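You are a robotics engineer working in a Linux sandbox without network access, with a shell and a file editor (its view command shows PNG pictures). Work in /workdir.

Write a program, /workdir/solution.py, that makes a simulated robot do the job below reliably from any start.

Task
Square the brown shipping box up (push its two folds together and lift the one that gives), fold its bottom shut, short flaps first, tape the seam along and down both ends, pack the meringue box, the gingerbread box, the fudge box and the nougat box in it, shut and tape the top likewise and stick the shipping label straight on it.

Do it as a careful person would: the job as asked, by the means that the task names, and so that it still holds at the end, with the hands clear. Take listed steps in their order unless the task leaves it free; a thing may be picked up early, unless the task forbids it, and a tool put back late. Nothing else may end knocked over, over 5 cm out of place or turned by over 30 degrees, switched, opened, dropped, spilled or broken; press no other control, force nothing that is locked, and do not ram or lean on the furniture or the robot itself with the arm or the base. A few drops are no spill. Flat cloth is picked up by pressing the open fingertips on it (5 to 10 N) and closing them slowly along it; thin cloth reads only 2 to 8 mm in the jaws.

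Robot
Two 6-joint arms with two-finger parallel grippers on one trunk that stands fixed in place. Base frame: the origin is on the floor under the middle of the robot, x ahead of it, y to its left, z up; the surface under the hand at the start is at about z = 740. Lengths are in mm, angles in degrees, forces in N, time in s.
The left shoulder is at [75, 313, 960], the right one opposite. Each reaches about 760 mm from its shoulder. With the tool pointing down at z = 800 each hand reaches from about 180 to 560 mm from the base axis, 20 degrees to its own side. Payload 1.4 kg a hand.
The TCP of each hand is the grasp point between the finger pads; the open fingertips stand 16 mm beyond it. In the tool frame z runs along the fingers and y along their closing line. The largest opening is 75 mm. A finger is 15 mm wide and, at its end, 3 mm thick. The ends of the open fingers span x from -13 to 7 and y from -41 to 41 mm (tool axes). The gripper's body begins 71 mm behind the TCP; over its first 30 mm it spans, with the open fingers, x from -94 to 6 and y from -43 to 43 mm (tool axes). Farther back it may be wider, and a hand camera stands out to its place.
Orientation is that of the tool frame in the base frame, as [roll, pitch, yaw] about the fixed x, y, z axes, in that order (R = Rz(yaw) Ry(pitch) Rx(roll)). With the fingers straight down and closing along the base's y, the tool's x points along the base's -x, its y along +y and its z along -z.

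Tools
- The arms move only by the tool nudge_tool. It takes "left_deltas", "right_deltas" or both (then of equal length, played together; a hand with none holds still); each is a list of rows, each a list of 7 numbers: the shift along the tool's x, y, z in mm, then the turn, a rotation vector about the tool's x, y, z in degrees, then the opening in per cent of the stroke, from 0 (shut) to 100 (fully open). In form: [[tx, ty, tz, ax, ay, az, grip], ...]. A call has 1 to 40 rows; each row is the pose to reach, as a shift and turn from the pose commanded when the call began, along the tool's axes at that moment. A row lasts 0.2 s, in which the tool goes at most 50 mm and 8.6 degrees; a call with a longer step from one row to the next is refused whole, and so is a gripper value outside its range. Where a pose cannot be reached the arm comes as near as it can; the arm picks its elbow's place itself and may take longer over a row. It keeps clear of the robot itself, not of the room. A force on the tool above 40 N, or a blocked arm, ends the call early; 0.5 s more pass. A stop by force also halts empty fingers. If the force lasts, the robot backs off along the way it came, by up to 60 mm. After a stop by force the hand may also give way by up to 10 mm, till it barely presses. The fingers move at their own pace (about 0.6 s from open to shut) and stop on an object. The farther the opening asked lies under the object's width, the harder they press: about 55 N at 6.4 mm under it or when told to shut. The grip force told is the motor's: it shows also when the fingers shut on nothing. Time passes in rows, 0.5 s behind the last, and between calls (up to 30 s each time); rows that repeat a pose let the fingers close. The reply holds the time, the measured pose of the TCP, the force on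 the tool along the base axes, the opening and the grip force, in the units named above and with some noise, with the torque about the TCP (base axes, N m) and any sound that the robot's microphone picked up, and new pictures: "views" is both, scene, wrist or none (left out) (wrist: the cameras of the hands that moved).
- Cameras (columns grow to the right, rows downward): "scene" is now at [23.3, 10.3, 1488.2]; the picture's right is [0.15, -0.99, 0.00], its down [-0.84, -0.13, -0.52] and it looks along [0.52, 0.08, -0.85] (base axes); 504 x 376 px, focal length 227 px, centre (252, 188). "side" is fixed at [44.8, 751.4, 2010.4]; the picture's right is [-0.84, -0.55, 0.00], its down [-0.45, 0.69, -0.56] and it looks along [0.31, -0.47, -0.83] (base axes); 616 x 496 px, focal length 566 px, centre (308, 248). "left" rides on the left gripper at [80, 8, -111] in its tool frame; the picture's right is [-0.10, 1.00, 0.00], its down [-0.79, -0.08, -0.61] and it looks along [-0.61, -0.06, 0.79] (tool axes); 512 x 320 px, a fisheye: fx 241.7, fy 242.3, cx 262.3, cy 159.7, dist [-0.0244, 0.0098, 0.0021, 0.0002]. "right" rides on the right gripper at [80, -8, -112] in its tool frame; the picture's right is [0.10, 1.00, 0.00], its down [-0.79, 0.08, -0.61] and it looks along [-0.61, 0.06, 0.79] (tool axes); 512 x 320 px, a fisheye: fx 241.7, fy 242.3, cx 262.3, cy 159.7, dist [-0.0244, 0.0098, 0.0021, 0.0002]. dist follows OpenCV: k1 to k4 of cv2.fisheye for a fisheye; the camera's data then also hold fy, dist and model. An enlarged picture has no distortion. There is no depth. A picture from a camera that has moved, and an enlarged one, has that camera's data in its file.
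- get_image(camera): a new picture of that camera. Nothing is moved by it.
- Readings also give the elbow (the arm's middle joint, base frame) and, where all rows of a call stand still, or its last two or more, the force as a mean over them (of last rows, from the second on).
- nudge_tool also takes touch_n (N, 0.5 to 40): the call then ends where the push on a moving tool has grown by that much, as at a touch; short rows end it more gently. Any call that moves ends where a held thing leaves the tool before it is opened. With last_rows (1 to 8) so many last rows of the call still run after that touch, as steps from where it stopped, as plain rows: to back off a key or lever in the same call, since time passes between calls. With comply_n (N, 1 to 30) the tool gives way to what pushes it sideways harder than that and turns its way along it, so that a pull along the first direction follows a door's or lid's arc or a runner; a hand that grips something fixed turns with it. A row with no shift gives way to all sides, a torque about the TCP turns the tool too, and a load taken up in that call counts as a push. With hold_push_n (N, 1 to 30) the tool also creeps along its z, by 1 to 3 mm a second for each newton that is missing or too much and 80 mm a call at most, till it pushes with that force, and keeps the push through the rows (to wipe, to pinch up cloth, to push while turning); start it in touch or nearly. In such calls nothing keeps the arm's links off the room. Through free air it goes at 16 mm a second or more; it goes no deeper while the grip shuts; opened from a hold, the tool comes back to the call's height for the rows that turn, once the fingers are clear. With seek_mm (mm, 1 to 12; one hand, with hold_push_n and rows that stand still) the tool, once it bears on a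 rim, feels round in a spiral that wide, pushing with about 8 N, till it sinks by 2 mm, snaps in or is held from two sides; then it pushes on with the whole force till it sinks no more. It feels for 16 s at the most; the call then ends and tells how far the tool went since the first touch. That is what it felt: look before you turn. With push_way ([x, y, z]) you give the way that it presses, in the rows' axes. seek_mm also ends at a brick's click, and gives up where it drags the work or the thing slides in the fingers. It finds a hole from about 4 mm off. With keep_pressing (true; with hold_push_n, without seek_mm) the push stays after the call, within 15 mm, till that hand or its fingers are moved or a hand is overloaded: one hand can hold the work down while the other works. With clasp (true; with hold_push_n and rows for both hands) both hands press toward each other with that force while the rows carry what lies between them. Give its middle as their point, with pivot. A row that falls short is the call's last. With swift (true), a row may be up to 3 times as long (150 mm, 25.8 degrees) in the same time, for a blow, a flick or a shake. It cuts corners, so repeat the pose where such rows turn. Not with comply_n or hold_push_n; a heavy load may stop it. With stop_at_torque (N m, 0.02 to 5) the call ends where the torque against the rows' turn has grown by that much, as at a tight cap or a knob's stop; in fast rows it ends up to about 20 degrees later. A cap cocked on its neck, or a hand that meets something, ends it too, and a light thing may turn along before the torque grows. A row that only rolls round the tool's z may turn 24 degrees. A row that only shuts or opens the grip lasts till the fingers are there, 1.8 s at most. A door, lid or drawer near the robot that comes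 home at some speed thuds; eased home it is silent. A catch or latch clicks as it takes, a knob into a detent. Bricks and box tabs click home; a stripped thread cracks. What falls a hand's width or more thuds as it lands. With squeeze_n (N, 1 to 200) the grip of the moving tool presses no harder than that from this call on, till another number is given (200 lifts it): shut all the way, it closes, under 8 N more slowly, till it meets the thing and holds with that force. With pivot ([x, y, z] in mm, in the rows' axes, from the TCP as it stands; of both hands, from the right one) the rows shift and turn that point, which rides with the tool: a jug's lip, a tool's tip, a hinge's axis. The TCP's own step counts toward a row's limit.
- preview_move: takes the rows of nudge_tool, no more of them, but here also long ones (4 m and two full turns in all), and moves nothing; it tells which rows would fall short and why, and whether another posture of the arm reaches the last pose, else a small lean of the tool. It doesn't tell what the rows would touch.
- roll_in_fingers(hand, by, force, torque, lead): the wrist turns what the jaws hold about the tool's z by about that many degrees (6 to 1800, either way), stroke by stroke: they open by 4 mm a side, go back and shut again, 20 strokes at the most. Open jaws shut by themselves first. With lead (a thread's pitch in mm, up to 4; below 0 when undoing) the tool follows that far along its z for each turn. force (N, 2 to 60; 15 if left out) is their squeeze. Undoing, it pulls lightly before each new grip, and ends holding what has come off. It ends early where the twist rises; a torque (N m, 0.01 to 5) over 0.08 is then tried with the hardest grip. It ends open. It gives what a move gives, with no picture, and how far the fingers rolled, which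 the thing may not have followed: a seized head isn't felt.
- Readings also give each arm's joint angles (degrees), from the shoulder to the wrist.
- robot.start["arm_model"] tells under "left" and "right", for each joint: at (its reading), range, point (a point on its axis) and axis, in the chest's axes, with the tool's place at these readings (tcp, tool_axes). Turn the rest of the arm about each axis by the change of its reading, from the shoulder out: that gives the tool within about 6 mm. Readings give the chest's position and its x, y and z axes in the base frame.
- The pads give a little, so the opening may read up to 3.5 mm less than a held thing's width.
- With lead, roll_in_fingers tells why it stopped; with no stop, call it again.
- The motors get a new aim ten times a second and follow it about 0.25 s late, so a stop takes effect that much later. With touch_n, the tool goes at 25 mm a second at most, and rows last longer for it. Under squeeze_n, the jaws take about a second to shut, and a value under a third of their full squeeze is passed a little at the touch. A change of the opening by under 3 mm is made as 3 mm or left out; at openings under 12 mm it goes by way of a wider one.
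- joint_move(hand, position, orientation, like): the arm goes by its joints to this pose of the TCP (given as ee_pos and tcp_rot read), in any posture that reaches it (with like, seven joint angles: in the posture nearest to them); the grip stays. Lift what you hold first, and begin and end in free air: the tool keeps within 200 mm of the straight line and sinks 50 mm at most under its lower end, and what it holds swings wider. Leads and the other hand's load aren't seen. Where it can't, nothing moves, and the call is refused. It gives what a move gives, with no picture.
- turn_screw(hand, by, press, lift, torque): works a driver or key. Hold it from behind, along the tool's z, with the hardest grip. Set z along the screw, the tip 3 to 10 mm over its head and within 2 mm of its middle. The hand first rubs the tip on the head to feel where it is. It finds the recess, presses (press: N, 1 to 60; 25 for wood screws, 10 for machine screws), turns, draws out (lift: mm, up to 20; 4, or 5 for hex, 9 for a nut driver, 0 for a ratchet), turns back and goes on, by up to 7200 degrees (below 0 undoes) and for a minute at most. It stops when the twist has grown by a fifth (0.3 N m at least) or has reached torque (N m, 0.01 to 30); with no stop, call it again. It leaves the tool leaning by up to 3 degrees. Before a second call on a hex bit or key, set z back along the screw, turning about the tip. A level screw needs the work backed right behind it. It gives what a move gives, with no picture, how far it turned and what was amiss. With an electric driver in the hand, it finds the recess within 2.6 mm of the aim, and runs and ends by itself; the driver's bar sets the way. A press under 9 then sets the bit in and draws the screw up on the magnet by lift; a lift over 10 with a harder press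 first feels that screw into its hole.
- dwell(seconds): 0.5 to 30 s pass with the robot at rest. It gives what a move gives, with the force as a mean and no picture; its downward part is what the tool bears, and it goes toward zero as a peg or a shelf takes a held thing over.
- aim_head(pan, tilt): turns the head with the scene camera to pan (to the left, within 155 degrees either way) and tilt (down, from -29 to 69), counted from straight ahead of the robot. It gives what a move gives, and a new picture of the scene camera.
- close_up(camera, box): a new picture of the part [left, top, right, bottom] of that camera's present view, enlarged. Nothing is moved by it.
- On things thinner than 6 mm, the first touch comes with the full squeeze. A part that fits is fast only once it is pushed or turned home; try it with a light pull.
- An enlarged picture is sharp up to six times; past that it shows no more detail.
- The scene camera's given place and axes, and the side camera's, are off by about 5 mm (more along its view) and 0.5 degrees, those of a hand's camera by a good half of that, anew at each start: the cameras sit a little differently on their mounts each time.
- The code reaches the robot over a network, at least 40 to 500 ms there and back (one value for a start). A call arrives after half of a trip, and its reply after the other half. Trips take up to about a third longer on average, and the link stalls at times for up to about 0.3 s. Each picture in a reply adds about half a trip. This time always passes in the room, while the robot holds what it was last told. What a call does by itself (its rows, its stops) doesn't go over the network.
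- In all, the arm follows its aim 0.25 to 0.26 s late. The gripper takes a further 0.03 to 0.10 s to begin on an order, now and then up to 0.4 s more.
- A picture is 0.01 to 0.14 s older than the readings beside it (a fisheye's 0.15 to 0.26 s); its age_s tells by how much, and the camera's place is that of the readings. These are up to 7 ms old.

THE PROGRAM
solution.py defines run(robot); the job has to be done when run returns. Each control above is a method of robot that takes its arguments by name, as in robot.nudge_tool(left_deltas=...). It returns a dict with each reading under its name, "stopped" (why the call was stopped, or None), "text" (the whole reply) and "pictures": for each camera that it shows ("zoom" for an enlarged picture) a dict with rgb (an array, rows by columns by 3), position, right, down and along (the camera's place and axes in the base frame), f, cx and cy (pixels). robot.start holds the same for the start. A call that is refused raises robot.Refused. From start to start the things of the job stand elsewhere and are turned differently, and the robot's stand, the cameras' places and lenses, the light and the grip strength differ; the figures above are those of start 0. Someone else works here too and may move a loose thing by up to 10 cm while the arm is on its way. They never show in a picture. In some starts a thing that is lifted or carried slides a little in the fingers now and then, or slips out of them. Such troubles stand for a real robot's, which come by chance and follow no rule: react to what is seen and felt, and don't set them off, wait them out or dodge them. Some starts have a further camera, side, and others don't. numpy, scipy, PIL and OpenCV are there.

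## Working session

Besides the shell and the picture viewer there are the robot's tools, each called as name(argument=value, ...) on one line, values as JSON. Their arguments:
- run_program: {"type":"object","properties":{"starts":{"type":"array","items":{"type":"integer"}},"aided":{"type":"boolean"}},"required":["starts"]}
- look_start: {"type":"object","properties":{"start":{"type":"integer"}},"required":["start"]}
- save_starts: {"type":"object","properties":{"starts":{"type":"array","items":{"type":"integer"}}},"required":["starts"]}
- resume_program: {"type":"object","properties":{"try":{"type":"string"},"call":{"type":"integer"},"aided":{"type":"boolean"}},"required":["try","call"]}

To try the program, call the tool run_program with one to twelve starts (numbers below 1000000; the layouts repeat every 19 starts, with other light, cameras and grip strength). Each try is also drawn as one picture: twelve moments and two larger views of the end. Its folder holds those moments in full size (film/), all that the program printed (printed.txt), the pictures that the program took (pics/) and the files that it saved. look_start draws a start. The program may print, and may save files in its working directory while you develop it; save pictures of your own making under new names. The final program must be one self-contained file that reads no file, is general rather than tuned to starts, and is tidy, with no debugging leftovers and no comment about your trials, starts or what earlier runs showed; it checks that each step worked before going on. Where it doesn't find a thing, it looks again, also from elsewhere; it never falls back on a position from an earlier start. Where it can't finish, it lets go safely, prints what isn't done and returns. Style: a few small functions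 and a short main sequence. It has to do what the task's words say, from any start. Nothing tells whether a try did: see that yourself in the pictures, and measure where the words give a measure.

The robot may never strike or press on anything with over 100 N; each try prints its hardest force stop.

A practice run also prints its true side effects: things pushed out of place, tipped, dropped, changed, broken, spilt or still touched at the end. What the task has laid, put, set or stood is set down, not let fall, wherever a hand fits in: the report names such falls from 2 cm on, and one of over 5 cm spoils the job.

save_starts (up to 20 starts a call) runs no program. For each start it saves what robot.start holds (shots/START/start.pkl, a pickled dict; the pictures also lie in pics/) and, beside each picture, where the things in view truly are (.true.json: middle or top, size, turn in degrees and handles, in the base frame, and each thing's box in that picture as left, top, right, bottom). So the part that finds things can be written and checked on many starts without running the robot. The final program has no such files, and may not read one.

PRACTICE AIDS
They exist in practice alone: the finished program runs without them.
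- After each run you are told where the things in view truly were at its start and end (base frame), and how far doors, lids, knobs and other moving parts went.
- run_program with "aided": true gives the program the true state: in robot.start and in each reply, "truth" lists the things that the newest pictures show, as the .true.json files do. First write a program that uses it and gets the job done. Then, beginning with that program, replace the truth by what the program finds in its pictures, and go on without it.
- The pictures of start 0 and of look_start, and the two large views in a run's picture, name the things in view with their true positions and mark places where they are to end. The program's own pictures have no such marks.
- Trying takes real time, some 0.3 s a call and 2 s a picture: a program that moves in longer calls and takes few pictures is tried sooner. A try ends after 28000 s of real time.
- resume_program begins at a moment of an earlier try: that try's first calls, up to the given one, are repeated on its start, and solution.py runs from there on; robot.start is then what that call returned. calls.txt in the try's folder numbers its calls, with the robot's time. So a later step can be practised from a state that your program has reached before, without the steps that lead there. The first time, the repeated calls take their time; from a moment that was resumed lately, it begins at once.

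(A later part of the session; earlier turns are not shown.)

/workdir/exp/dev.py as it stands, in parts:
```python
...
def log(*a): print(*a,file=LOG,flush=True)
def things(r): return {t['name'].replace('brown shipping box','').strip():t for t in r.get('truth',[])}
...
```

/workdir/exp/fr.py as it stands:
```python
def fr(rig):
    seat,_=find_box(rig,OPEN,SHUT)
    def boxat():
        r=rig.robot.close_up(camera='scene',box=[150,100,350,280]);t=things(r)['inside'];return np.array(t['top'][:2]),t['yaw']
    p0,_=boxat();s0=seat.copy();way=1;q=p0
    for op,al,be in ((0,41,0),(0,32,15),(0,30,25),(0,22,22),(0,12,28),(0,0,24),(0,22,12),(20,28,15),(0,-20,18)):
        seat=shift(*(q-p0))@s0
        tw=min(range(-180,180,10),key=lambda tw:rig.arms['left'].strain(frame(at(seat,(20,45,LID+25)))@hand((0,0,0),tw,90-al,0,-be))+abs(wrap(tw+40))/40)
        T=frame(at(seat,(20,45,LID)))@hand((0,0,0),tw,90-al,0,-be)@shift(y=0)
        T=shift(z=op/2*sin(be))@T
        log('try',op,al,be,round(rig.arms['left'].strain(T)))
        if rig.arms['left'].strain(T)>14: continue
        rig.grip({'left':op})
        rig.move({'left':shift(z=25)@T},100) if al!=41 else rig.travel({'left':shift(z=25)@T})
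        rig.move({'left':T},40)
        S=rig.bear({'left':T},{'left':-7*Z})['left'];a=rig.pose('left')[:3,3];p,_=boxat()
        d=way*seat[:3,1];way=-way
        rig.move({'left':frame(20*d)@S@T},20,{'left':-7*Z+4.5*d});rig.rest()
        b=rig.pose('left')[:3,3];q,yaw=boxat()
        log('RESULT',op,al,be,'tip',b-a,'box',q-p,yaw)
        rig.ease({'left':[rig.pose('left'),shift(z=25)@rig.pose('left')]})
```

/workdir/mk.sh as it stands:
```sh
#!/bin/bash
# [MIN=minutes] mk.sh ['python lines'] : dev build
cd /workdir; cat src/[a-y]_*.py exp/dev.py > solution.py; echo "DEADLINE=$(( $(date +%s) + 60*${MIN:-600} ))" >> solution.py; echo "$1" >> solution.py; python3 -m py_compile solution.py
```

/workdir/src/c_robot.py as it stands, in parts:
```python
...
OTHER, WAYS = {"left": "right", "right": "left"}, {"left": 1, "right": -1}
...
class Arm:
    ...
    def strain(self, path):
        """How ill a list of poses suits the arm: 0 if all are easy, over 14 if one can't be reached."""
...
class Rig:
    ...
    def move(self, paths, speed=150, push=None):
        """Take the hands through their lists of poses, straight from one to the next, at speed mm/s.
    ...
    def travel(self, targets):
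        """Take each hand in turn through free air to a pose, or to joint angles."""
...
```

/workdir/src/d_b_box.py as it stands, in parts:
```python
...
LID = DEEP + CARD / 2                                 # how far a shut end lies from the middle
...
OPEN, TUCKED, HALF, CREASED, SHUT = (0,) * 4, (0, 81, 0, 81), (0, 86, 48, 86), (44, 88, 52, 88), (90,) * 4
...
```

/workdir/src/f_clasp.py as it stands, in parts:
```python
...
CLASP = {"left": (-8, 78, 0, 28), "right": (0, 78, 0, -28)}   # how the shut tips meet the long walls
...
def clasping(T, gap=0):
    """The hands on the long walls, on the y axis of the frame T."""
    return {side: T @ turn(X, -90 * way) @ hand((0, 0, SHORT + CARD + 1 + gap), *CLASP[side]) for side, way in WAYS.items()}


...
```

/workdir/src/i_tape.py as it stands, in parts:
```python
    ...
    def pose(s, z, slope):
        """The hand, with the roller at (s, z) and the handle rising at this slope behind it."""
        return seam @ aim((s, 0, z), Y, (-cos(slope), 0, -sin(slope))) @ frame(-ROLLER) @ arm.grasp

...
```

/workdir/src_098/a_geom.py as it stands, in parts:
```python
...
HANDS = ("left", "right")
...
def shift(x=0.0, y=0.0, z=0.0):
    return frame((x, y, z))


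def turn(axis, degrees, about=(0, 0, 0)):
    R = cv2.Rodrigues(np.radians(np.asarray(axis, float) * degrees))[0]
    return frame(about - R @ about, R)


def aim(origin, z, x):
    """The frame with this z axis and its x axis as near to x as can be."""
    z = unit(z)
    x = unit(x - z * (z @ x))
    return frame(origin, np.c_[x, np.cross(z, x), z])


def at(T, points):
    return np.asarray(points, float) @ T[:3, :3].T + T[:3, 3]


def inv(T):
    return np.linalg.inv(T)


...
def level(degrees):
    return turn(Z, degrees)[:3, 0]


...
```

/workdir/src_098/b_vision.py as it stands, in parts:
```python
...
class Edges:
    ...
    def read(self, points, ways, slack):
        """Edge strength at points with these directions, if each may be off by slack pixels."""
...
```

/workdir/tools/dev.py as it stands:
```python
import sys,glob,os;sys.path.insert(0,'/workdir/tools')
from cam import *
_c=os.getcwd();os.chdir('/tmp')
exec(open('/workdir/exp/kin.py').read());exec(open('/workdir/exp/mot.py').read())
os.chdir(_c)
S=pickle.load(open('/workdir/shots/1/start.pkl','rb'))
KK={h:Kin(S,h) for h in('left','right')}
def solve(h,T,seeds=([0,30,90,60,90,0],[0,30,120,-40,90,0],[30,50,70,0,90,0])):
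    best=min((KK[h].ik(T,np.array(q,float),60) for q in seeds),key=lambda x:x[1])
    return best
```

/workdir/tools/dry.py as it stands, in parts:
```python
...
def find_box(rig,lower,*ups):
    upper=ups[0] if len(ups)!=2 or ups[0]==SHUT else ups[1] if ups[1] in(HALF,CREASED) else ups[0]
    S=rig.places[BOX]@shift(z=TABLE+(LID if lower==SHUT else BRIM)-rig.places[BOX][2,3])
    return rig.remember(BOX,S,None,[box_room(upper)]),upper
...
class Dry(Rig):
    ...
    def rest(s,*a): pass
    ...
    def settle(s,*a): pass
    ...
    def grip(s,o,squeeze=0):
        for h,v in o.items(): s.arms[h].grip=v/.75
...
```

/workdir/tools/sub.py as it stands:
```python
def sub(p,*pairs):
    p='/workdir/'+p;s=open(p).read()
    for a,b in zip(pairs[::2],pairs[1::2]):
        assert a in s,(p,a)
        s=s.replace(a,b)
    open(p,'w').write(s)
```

View /workdir/view/a.png

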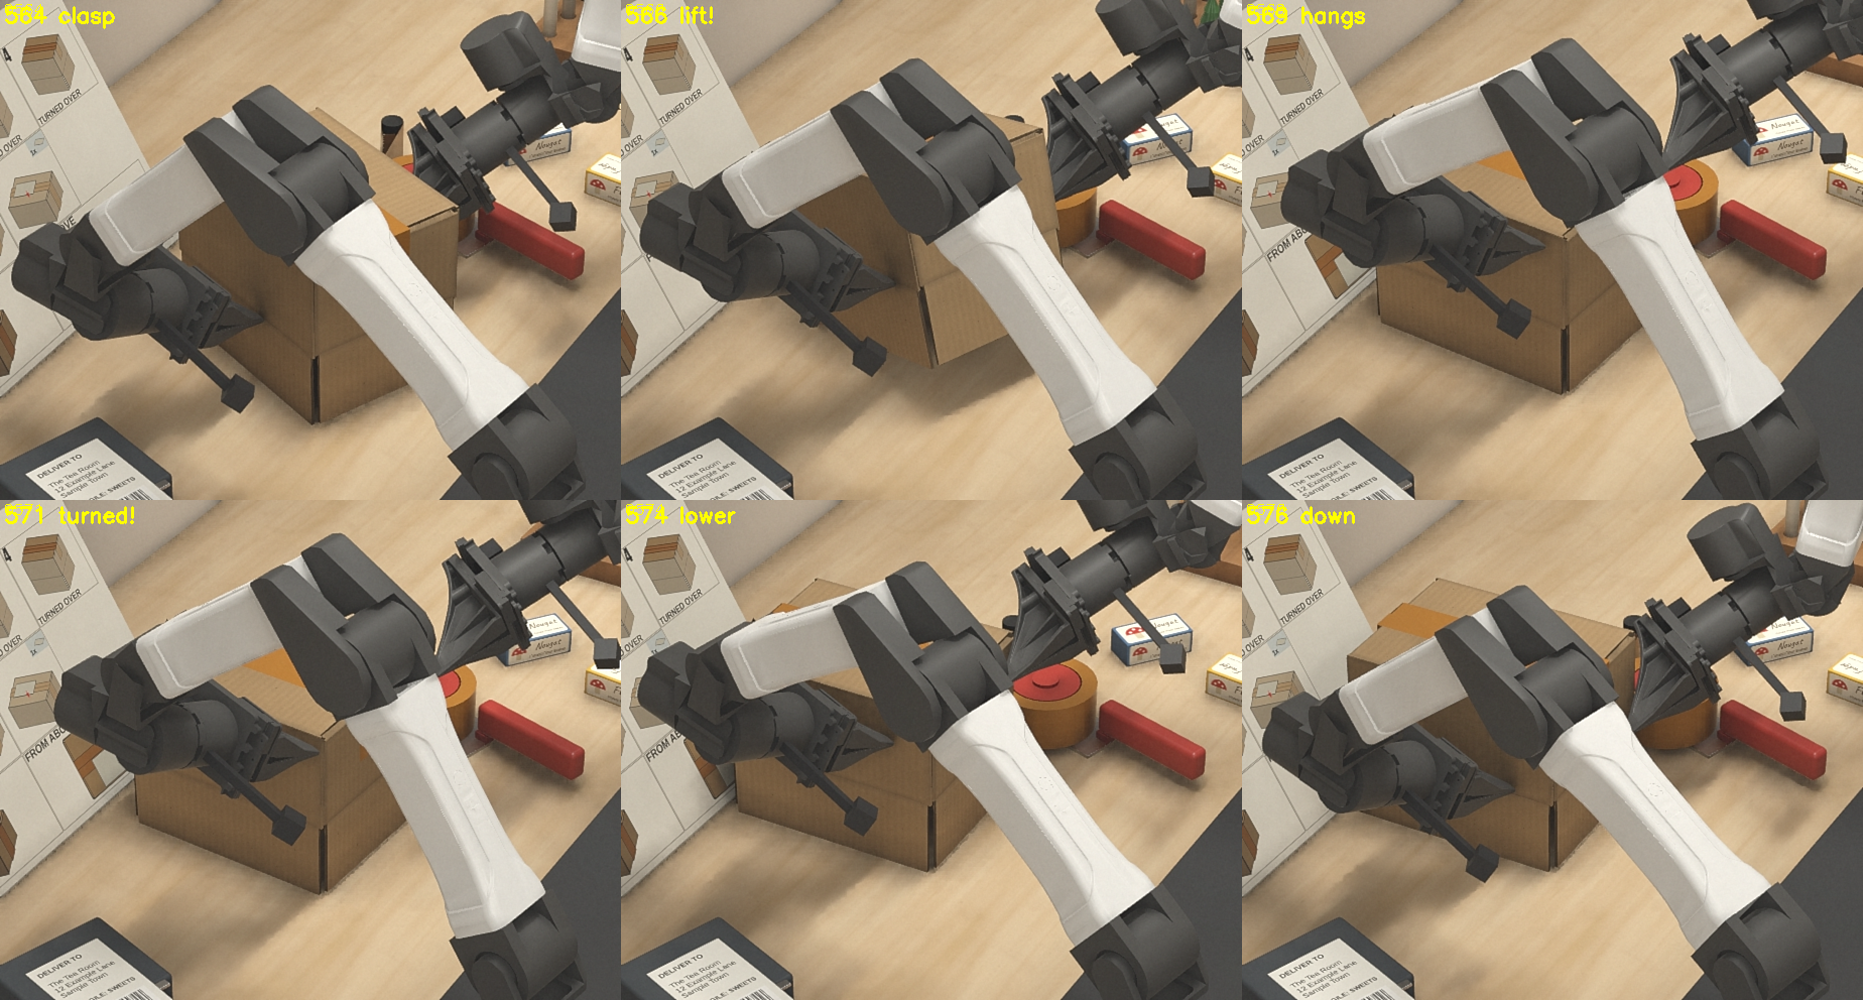

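```bash
cd /workdir; cat > exp/cl.py <<'E'
def boxframe(rig):
    r=rig.robot.close_up(camera='scene',box=[150,70,350,280]);t=things(r)
    return t
def rel(rig,tag):
    t=boxframe(rig)
    try:
        y=level(t['inside']['yaw']+90);top=np.array(t['inside']['top'])
        C=[np.array(v['centre']) for k,v in t.items() if k in('','back wall')]
        k0=[k for k in t if k in('','back wall')][0]
        c=C[0]+(82 if k0=='' else -82)*y;c=c+y*((top-c)@y)
        B=aim(c,top-c,np.cross(y,top-c))
        log(tag,'box',c,'tilt %.0f'%np.degrees(np.arctan2(B[:3,2]@np.cross(y,Z),B[2,2])),t['inside']['yaw'],'L',at(inv(B),rig.pose('left')[:3,3]),'R',at(inv(B),rig.pose('right')[:3,3]),'z',rig.pose('left')[2,3].round(),rig.pose('right')[2,3].round(),[np.round(rig.last[h+'_force']) for h in HANDS])
    except Exception as e: log(tag,'no truth',list(t),e)
def cl(rig):
    seat,_=find_box(rig,OPEN,SHUT)
    def carry(T,force,speed=30): rig.move(clasping(T),speed,{side:-way*force*T[:3,1] for side,way in WAYS.items()})
    hold=seat@turn(Z,-90)
    rig.grip(dict.fromkeys(HANDS,0))
    rig.travel({side:shift(z=70)@T for side,T in clasping(hold,35).items()})
    rig.move(clasping(hold,10),100);rig.settle(*HANDS);rel(rig,'free')
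    carry(hold,0);rel(rig,'zero');carry(hold,7);rel(rig,'mid')
    carry(hold@shift(z=30),7);rel(rig,'up');rig.rest(3);rel(rig,'rest')
    carry(hold@shift(-30,0,30),7);rel(rig,'back');carry(hold@shift(0,0,30),7);carry(hold,7);rel(rig,'down');carry(hold,0)
    hold=hold@shift(-25,0,-22)
    rig.move(clasping(hold@shift(25,0,22),10),60);rig.move(clasping(hold,10),60);rig.settle(*HANDS);carry(hold,0);carry(hold,7);rel(rig,'off')
    for z in (15,30,45,60,75,90):
        carry(hold@shift(z=z),7);rel(rig,'z%d'%z)
    rig.rest(2);rel(rig,'rest')
E
./mk.sh "$(cat exp/cl.py)"'
RESUME=("098_start2",9);LAST=9;TRIES=1;_steps[9]=("cl",cl)'
```

```text
(no output)
```

resume_program(try="098_start2", call=549, aided=true)

```text
start 2: the program ran to its end; ended at 1224 s after 43 calls; force stops 0; side effects: none; picture: runs/102_start2/film.png
truly, at the start (base frame, mm): meringue box middle [299.0, 331.0, 761.0], turned 21.0 degrees; brown shipping box inside top [312.0, 129.0, 823.0], turned -83.0 degrees; gingerbread box middle [307.0, 452.0, 757.0], turned -174.0 degrees; fudge box middle [294.0, -393.0, 755.0], turned -6.0 degrees; nougat box middle [421.0, -422.0, 754.0], turned -126.0 degrees; shipping label middle [443.0, 361.0, 815.0], turned -109.0 degrees; label feeder middle [467.0, 353.0, 777.0], turned -109.0 degrees; brown shipping box left wall middle [352.0, 164.0, 748.0], turned to 2.0 degrees (shut 90.0, open 0.0); brown shipping box left top flap middle [439.0, 174.0, 748.0], turned to 0.0 degrees (shut 90.0, open 0.0); brown shipping box left bottom flap middle [266.0, 154.0, 748.0], turned to 0.0 degrees (shut 90.0, open 0.0); red tape gun middle [415.0, -233.0, 769.0], turned -13.0 degrees; short toadstool stem middle [348.0,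 -620.0, 777.0], turned -90.0 degrees; brown shipping box front top flap middle [447.0, 145.0, 742.0], turned to 0.0 degrees (shut 90.0, open 0.0); brown shipping box front bottom flap middle [265.0, 124.0, 742.0], turned to 0.0 degrees (shut 90.0, open 0.0); chocolate fir middle [448.0, -620.0, 795.0], turned -90.0 degrees; tall toadstool stem middle [398.0, -670.0, 788.0], turned -90.0 degrees
truly, at the end (base frame, mm): brown shipping box middle [408.0, -83.0, 871.0], turned -23.0 degrees; meringue box middle [299.0, 331.0, 761.0], turned 21.0 degrees; brown shipping box inside top [440.0, -8.0, 916.0], turned -23.0 degrees; gingerbread box middle [307.0, 452.0, 757.0], turned -174.0 degrees; fudge box middle [294.0, -393.0, 755.0], turned -6.0 degrees; nougat box middle [421.0, -422.0, 754.0], turned -126.0 degrees; shipping label middle [443.0, 361.0, 815.0], turned -109.0 degrees; brown shipping box front bottom flap middle [424.0, -46.0, 922.0], turned to 90.0 degrees (shut 90.0, open 0.0); brown shipping box back bottom flap middle [459.0, 29.0, 922.0], turned to 90.0 degrees (shut 90.0, open 0.0); brown shipping box back wall middle [475.0, 66.0, 871.0], turned to 91.0 degrees (shut 90.0, open 0.0); brown shipping box left bottom flap middle [376.0, 19.0, 918.0], turned to 89.7 degrees (shut 90.0, open 0.0); brown shipping box left wall middle [339.0, 35.0, 871.0], turned to 89.0 degrees (shut 90.0, open 0.0); brown shipping box back top flap middle [474.0, 66.0, 780.0], turned to 0.7 degrees (shut 90.0, open 0.0); brown shipping box front top flap middle [409.0, -83.0, 780.0], turned to 1.0 degrees (shut 90.0, open 0.0); brown shipping box left top flap middle [339.0, 35.0, 784.0], turned to 0.0 degrees (shut 90.0, open 0.0); red tape gun middle [414.0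, -235.0, 769.0], turned -15.0 degrees
truly, parts that move: brown shipping box left wall turns from 90 (shut) to 0 (open) degrees: 2 at the start, 2 to 89 on the way, 89 at the end; brown shipping box left top flap turns from 90 (shut) to 0 (open) degrees: 0 at the start, 0 to 0 on the way, 0 at the end; brown shipping box left bottom flap turns from 90 (shut) to 0 (open) degrees: 0 at the start, 0 to 90 on the way, 89.7 at the end; brown shipping box front top flap turns from 90 (shut) to 0 (open) degrees: 0 at the start, 0 to 1 on the way, 1 at the end; brown shipping box front bottom flap turns from 90 (shut) to 0 (open) degrees: 0 at the start, 0 to 90.1 on the way, 90 at the end; brown shipping box back wall turns from 90 (shut) to 0 (open) degrees: 91 at the start, 91 to 91 on the way, 91 at the end; brown shipping box back bottom flap turns from 90 (shut) to 0 (open) degrees: 90.3 at the start, 90 to 90.3 on the way, 90 at the end; brown shipping box right bottom flap turns from 90 (shut) to 0 (open) degrees: 90 at the start, 90 to 90 on the way, 90 at the end
```

```bash
cd /workdir; cat runs/102*/log.txt | cut -c1-220; tail -3 runs/102*/printed.txt | cut -c1-200
```

```text
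== 9 cl call 549 t=1153 20:31 cpu 0
search (90, 90, 90, 90) [441.3  -5.7 871. ] 66.8 0.46 0.91 (90, 90, 90, 90):1.46
flaps (90, 90, 90, 90) [441.3  -5.8 871. ] 66.8 0.46
free box [443.2  -4.1 871. ] tilt -0 -23.0 L [-0.9 91.5 -0. ] R [ -2.2 -96.8   0.3] z 871.0 871.0 [array([-4., -1., -1.]), array([-5., -2., -0.])]
zero box [443.2  -4.1 871. ] tilt -0 -23.0 L [-2.3 81.  -0.7] R [ -2.4 -87.6   2.6] z 870.0 874.0 [array([13.,  3., -3.]), array([-5., -3.,  3.])]
mid box [442.9  -3.9 872. ] tilt 0 -23.0 L [-2.4 78.1 -1.9] R [ -1.6 -86.1   1.6] z 870.0 874.0 [array([10.,  8., -2.]), array([ -7., -10.,   2.])]
up box [443.7  -4.3 871. ] tilt -1 -23.0 L [-2.6 78.2 30.6] R [ -1.3 -85.9  29.9] z 902.0 901.0 [array([ 1.,  5., -5.]), array([-3., -7., -7.])]
rest box [443.7  -4.3 871. ] tilt -1 -23.0 L [-2.4 78.2 31.8] R [ -2.3 -85.8  29.7] z 903.0 901.0 [array([ 3.,  5., -4.]), array([-4., -7., -5.])]
back box [442.9  -4.9 871. ] tilt 0 -23.0 L [-30.9  79.2  29.5] R [-33.9 -86.7  28.6] z 901.0 900.0 [array([13.,  4., -2.]), array([ 5., -6., -3.])]
down box [443.6  -1.8 871. ] tilt 1 -25.0 L [-0.4 78.  12.6] R [ -4.8 -86.3   3.2] z 884.0 874.0 [array([2., 7., 3.]), array([-2., -4.,  4.])]
off box [444.6  -1.8 871. ] tilt 1 -25.0 L [-28.3  77.8 -21.3] R [-22.9 -86.5 -19.2] z 850.0 852.0 [array([12.,  7., -2.]), array([-6., -8.,  2.])]
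z15 box [445.4  -2.2 871. ] tilt -1 -25.0 L [-29.9  77.7  -5.3] R [-24.5 -86.6  -5.2] z 865.0 866.0 [array([ 3.,  6., -4.]), array([-3., -6., -6.])]
z30 box [445.4  -2.2 871. ] tilt -1 -25.0 L [-29.5  77.8  10.9] R [-24.9 -87.1   8.5] z 882.0 879.0 [array([ 2.,  5., -5.]), array([-3., -6., -6.])]
z45 box [444.5  -1.8 871. ] tilt 1 -24.0 L [-27.8  78.2  24.3] R [-26.  -86.9  24.1] z 896.0 895.0 [array([ 1.,  5., -4.]), array([-4., -6., -6.])]
z60 box [444.3  -2.1 871. ] tilt -0 -24.0 L [-26.3  78.1  39.3] R [-26.4 -86.3  36.2] z 910.0 907.0 [array([ 2.,  6., -5.]), array([-2., -6., -6.])]
z75 box [439.9  -7.9 871. ] tilt 0 -23.0 L [-30.9  66.6  60.8] R [-26.2 -71.5  62.5] z 932.0 934.0 [array([-0.,  0., -4.]), array([ 0., -1., -4.])]
z90 box [439.9  -7.9 871. ] tilt 0 -23.0 L [-31.   66.6  76.2] R [-23.1 -68.9  80.6] z 947.0 952.0 [array([ 0.,  0., -4.]), array([-0.,  0., -6.])]
rest box [439.9  -7.9 871. ] tilt 0 -23.0 L [-31.   66.6  76.2] R [-23.6 -69.2  79.7] z 947.0 951.0 [array([ 1.,  1., -4.]), array([ 1., -1., -6.])]
```

```bash
cd /workdir; python3 - <<'E'
exec(open('/workdir/tools/sub.py').read())
sub('exp/fr.py','((0,41,0),(0,32,15),(0,30,25),(0,22,22),(0,12,28),(0,0,24),(0,22,12),(20,28,15),(0,-20,18))','((0,41,0),(0,32,15),(0,35,25),(0,22,22),(0,12,28),(0,22,12),(0,0,45),(0,-20,18))',
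'(20,45,LID','(52,40,LID',";p,_=boxat()\n",";p=q\n","'box',q-p,yaw)","'box',q-p,yaw)")
E
./mk.sh "$(cat exp/fr.py)"'
RESUME=("098_start2",9);LAST=9;TRIES=1;_steps[9]=("fr",fr)'
```

```text
(no output)
```

resume_program(try="098_start2", call=549, aided=true)

```text
start 2: the program ran to its end; ended at 1306 s after 82 calls; force stops 0; side effects: none; picture: runs/103_start2/film.png
truly, at the start (base frame, mm): meringue box middle [299.0, 331.0, 761.0], turned 21.0 degrees; brown shipping box inside top [312.0, 129.0, 823.0], turned -83.0 degrees; gingerbread box middle [307.0, 452.0, 757.0], turned -174.0 degrees; fudge box middle [294.0, -393.0, 755.0], turned -6.0 degrees; nougat box middle [421.0, -422.0, 754.0], turned -126.0 degrees; shipping label middle [443.0, 361.0, 815.0], turned -109.0 degrees; label feeder middle [467.0, 353.0, 777.0], turned -109.0 degrees; brown shipping box left wall middle [352.0, 164.0, 748.0], turned to 2.0 degrees (shut 90.0, open 0.0); brown shipping box left top flap middle [439.0, 174.0, 748.0], turned to 0.0 degrees (shut 90.0, open 0.0); brown shipping box left bottom flap middle [266.0, 154.0, 748.0], turned to 0.0 degrees (shut 90.0, open 0.0); red tape gun middle [415.0, -233.0, 769.0], turned -13.0 degrees; short toadstool stem middle [348.0, -620.0, 777.0], turned -90.0 degrees; brown shipping box front top flap middle [447.0, 145.0, 742.0], turned to 0.0 degrees (shut 90.0, open 0.0); brown shipping box front bottom flap middle [265.0, 124.0, 742.0], turned to 0.0 degrees (shut 90.0, open 0.0); chocolate fir middle [448.0, -620.0, 795.0], turned -90.0 degrees; tall toadstool stem middle [398.0, -670.0, 788.0], turned -90.0 degrees
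truly, at the end (base frame, mm): brown shipping box middle [470.0, -108.0, 871.0], turned -23.0 degrees; meringue box middle [299.0, 331.0, 761.0], turned 21.0 degrees; brown shipping box inside top [502.0, -33.0, 916.0], turned -23.0 degrees; gingerbread box middle [307.0, 452.0, 757.0], turned -174.0 degrees; fudge box middle [294.0, -393.0, 755.0], turned -6.0 degrees; nougat box middle [421.0, -422.0, 754.0], turned -126.0 degrees; shipping label middle [443.0, 361.0, 815.0], turned -109.0 degrees; brown shipping box back bottom flap middle [521.0, 4.0, 922.0], turned to 90.1 degrees (shut 90.0, open 0.0); brown shipping box left bottom flap middle [438.0, -6.0, 918.0], turned to 89.8 degrees (shut 90.0, open 0.0); brown shipping box back wall middle [537.0, 41.0, 871.0], turned to 91.0 degrees (shut 90.0, open 0.0); brown shipping box front bottom flap middle [486.0, -70.0, 922.0], turned to 89.8 degrees (shut 90.0, open 0.0); brown shipping box left wall middle [401.0, 11.0, 871.0], turned to 89.0 degrees (shut 90.0, open 0.0); brown shipping box right wall middle [606.0, -77.0, 871.0], turned to 89.0 degrees (shut 90.0, open 0.0); brown shipping box back top flap middle [537.0, 42.0, 780.0], turned to -0.6 degrees (shut 90.0, open 0.0); brown shipping box left top flap middle [401.0, 11.0, 784.0], turned to 0.0 degrees (shut 90.0, open 0.0); brown shipping box front top flap middle [470.0, -107.0, 780.0], turned to 1.3 degrees (shut 90.0, open 0.0)
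truly, parts that move: brown shipping box left wall turns from 90 (shut) to 0 (open) degrees: 2 at the start, 2 to 89 on the way, 89 at the end; brown shipping box left top flap turns from 90 (shut) to 0 (open) degrees: 0 at the start, 0 to 0 on the way, 0 at the end; brown shipping box left bottom flap turns from 90 (shut) to 0 (open) degrees: 0 at the start, 0 to 90 on the way, 89.8 at the end; brown shipping box front top flap turns from 90 (shut) to 0 (open) degrees: 0 at the start, 0 to 3.5 on the way, 1.3 at the end; brown shipping box front bottom flap turns from 90 (shut) to 0 (open) degrees: 0 at the start, 0 to 90.1 on the way, 89.8 at the end; brown shipping box back bottom flap turns from 90 (shut) to 0 (open) degrees: 90.3 at the start, 90.1 to 90.3 on the way, 90.1 at the end; brown shipping box back wall turns from 90 (shut) to 0 (open) degrees: 91 at the start, 91 to 91 on the way, 91 at the end; brown shipping box right bottom flap turns from 90 (shut) to 0 (open) degrees: 90 at the start, 89.9 to 90 on the way, 89.9 at the end
```

```bash
cd /workdir; grep -E "try|RESULT|MISS|STOP|bear" runs/103*/log.txt | cut -c1-200; tail -3 runs/103*/printed.txt | cut -c1-200
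```

```text
try 0 41 0 0
bear {'left': array([-0.9, -3.5,  1.3])}
RESULT 0 41 0 tip [-14.6   6.1   2.8] box [-11.   4.] -23.0
try 0 32 15 0
bear {'left': array([-2.2, -1.7,  0.6])}
RESULT 0 32 15 tip [21.4 -7.5  0.2] box [ 23. -11.] -23.0
try 0 35 25 0
bear {'left': array([-0. , -1.4,  0.8])}
RESULT 0 35 25 tip [-13.3   5.1   3.9] box [-10.   4.] -23.0
try 0 22 22 0
bear {'left': array([-0.4,  2.1,  0.1])}
RESULT 0 22 22 tip [20.3 -7.9  0.5] box [21. -8.] -22.0
try 0 12 28 0
bear {'left': array([-3. ,  0.1, -0.6])}
RESULT 0 12 28 tip [-15.5   6.4   3.1] box [-13.   4.] -22.0
try 0 22 12 0
bear {'left': array([-0.1,  1.8,  0.6])}
RESULT 0 22 12 tip [ 21.1 -10.4  -0.3] box [ 24. -11.] -22.0
try 0 0 45 0
bear {'left': array([-0.6, -1.1, -0.6])}
RESULT 0 0 45 tip [-21.5   7.8   0.4] box [ 0. -1.] -22.0
try 0 -20 18 0
bear {'left': array([ 0.1, -0.3, -0.1])}
RESULT 0 -20 18 tip [25.4 -7.7  0.2] box [23. -9.] -23.0
```

```bash
cd /workdir; cat >> exp/cl.py <<'E'
def cl2(rig):
    seat,_=find_box(rig,OPEN,SHUT)
    def carry(T,force,speed=30): rig.move(clasping(T),speed,{side:-way*force*T[:3,1] for side,way in WAYS.items()})
    hold=seat@turn(Z,-90);first=True
    for op,N,l,r in ((0,7,(-35,90,0,45),(35,90,0,-45)),(0,7,(15,59,0,15),(-30,59,0,-15)),(0,7,(0,68,0,22),(-15,68,0,-22)),(0,13,(-8,78,0,28),(0,78,0,-28)),(14,7,(-8,78,0,28),(0,78,0,-28))):
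        CLASP.update(left=l,right=r);log('try',op,N,l,r,[round(rig.arms[h].strain(T)) for h,T in clasping(hold).items()])
        rig.grip(dict.fromkeys(HANDS,op))
        if first: rig.travel({side:shift(z=70)@T for side,T in clasping(hold,35).items()});first=False
        rig.move(clasping(hold,16),100);rig.settle(*HANDS)
        carry(hold,0);carry(hold,N)
        carry(hold@shift(z=22),N);rig.rest(1);rel(rig,'up')
        carry(hold,N);carry(hold,0,60);rig.move(clasping(hold,16),100)
E
./mk.sh "$(cat exp/cl.py)"'
RESUME=("098_start2",9);LAST=9;TRIES=1;_steps[9]=("cl",cl2)'
```

```text
(no output)
```

resume_program(try="098_start2", call=549, aided=true)

```text
start 2: the program ran to its end; ended at 1275 s after 68 calls; force stops 0; side effects: none; picture: runs/104_start2/film.png
truly, at the start (base frame, mm): meringue box middle [299.0, 331.0, 761.0], turned 21.0 degrees; brown shipping box inside top [312.0, 129.0, 823.0], turned -83.0 degrees; gingerbread box middle [307.0, 452.0, 757.0], turned -174.0 degrees; fudge box middle [294.0, -393.0, 755.0], turned -6.0 degrees; nougat box middle [421.0, -422.0, 754.0], turned -126.0 degrees; shipping label middle [443.0, 361.0, 815.0], turned -109.0 degrees; label feeder middle [467.0, 353.0, 777.0], turned -109.0 degrees; brown shipping box left wall middle [352.0, 164.0, 748.0], turned to 2.0 degrees (shut 90.0, open 0.0); brown shipping box left top flap middle [439.0, 174.0, 748.0], turned to 0.0 degrees (shut 90.0, open 0.0); brown shipping box left bottom flap middle [266.0, 154.0, 748.0], turned to 0.0 degrees (shut 90.0, open 0.0); red tape gun middle [415.0, -233.0, 769.0], turned -13.0 degrees; short toadstool stem middle [348.0, -620.0, 777.0], turned -90.0 degrees; brown shipping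 box front top flap middle [447.0, 145.0, 742.0], turned to 0.0 degrees (shut 90.0, open 0.0); brown shipping box front bottom flap middle [265.0, 124.0, 742.0], turned to 0.0 degrees (shut 90.0, open 0.0); chocolate fir middle [448.0, -620.0, 795.0], turned -90.0 degrees; tall toadstool stem middle [398.0, -670.0, 788.0], turned -90.0 degrees
truly, at the end (base frame, mm): brown shipping box middle [410.0, -77.0, 871.0], turned -21.0 degrees; meringue box middle [299.0, 331.0, 761.0], turned 21.0 degrees; brown shipping box inside top [439.0, -1.0, 916.0], turned -21.0 degrees; gingerbread box middle [307.0, 452.0, 757.0], turned -174.0 degrees; fudge box middle [294.0, -393.0, 755.0], turned -6.0 degrees; nougat box middle [421.0, -422.0, 754.0], turned -126.0 degrees; shipping label middle [443.0, 361.0, 815.0], turned -109.0 degrees; brown shipping box back wall middle [471.0, 75.0, 871.0], turned to 91.0 degrees (shut 90.0, open 0.0); brown shipping box front bottom flap middle [424.0, -39.0, 922.0], turned to 89.9 degrees (shut 90.0, open 0.0); brown shipping box back bottom flap middle [456.0, 37.0, 922.0], turned to 89.9 degrees (shut 90.0, open 0.0); brown shipping box back top flap middle [470.0, 74.0, 780.0], turned to 2.1 degrees (shut 90.0, open 0.0); brown shipping box front top flap middle [410.0, -77.0, 780.0], turned to 0.9 degrees (shut 90.0, open 0.0); brown shipping box left bottom flap middle [374.0, 24.0, 918.0], turned to 89.7 degrees (shut 90.0, open 0.0); brown shipping box left wall middle [336.0, 39.0, 871.0], turned to 89.0 degrees (shut 90.0, open 0.0); red tape gun middle [414.0, -235.0, 769.0], turned -15.0 degrees; brown shipping box left top flap middle [336.0, 39.0, 784.0], turned to 0.0 degrees (shut 90.0, open 0.0)
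truly, parts that move: brown shipping box left wall turns from 90 (shut) to 0 (open) degrees: 2 at the start, 2 to 89 on the way, 89 at the end; brown shipping box left top flap turns from 90 (shut) to 0 (open) degrees: 0 at the start, 0 to 0 on the way, 0 at the end; brown shipping box left bottom flap turns from 90 (shut) to 0 (open) degrees: 0 at the start, 0 to 90 on the way, 89.7 at the end; brown shipping box front top flap turns from 90 (shut) to 0 (open) degrees: 0 at the start, 0 to 0.9 on the way, 0.9 at the end; brown shipping box front bottom flap turns from 90 (shut) to 0 (open) degrees: 0 at the start, 0 to 90.1 on the way, 89.9 at the end; brown shipping box back wall turns from 90 (shut) to 0 (open) degrees: 91 at the start, 91 to 91 on the way, 91 at the end; brown shipping box back bottom flap turns from 90 (shut) to 0 (open) degrees: 90.3 at the start, 89.9 to 90.3 on the way, 89.9 at the end; brown shipping box right bottom flap turns from 90 (shut) to 0 (open) degrees: 90 at the start, 90 to 90 on the way, 90 at the end
```

```bash
cd /workdir; cat runs/104*/log.txt | cut -c1-220; tail -3 runs/104*/printed.txt | cut -c1-200
```

```text
== 9 cl2 call 549 t=1153 20:39 cpu 0
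search (90, 90, 90, 90) [441.4  -5.7 871. ] 66.8 0.46 0.9 (90, 90, 90, 90):1.46
flaps (90, 90, 90, 90) [441.3  -5.7 871. ] 66.8 0.46
try 0 7 (-35, 90, 0, 45) (35, 90, 0, -45) [0, 0]
up box [441.4  -1.7 890. ] tilt 1 -23.0 L [  0.7  75.7 -10.9] R [ -0.5 -85.9   4.6] z 879.0 895.0 [array([ 2.,  4., -6.]), array([-2., -8., -6.])]
try 0 7 (15, 59, 0, 15) (-30, 59, 0, -15) [0, 0]
up box [444.7  -2.9 872. ] tilt 0 -22.0 L [-2.6 79.3 11.5] R [ -1.2 -89.   20.2] z 884.0 892.0 [array([ 1.,  5., -5.]), array([-2., -8., -6.])]
try 0 7 (0, 68, 0, 22) (-15, 68, 0, -22) [0, 0]
up box [445.6  -5.2 872. ] tilt -1 -22.0 L [-5.9 78.6 11.3] R [ -1.7 -87.7  20.2] z 883.0 892.0 [array([ 2.,  6., -5.]), array([-3., -6., -6.])]
try 0 13 (-8, 78, 0, 28) (0, 78, 0, -28) [0, 0]
up box [456.2  15.9 933. ] tilt -1 -17.0 L [-14.4  48.9 -69.5] R [  2.1 -98.5  -4.6] z 863.0 928.0 [array([ 0.,  8., -9.]), array([ -3., -10.,  -3.])]
try 14 7 (-8, 78, 0, 28) (0, 78, 0, -28) [0, 0]
up box [442.2   4.9 900. ] tilt -0 -19.0 L [  2.6  74.  -31.7] R [  3.1 -93.6   0.1] z 868.0 900.0 [array([ 1.,  7., -6.]), array([-3., -6., -5.])]
```

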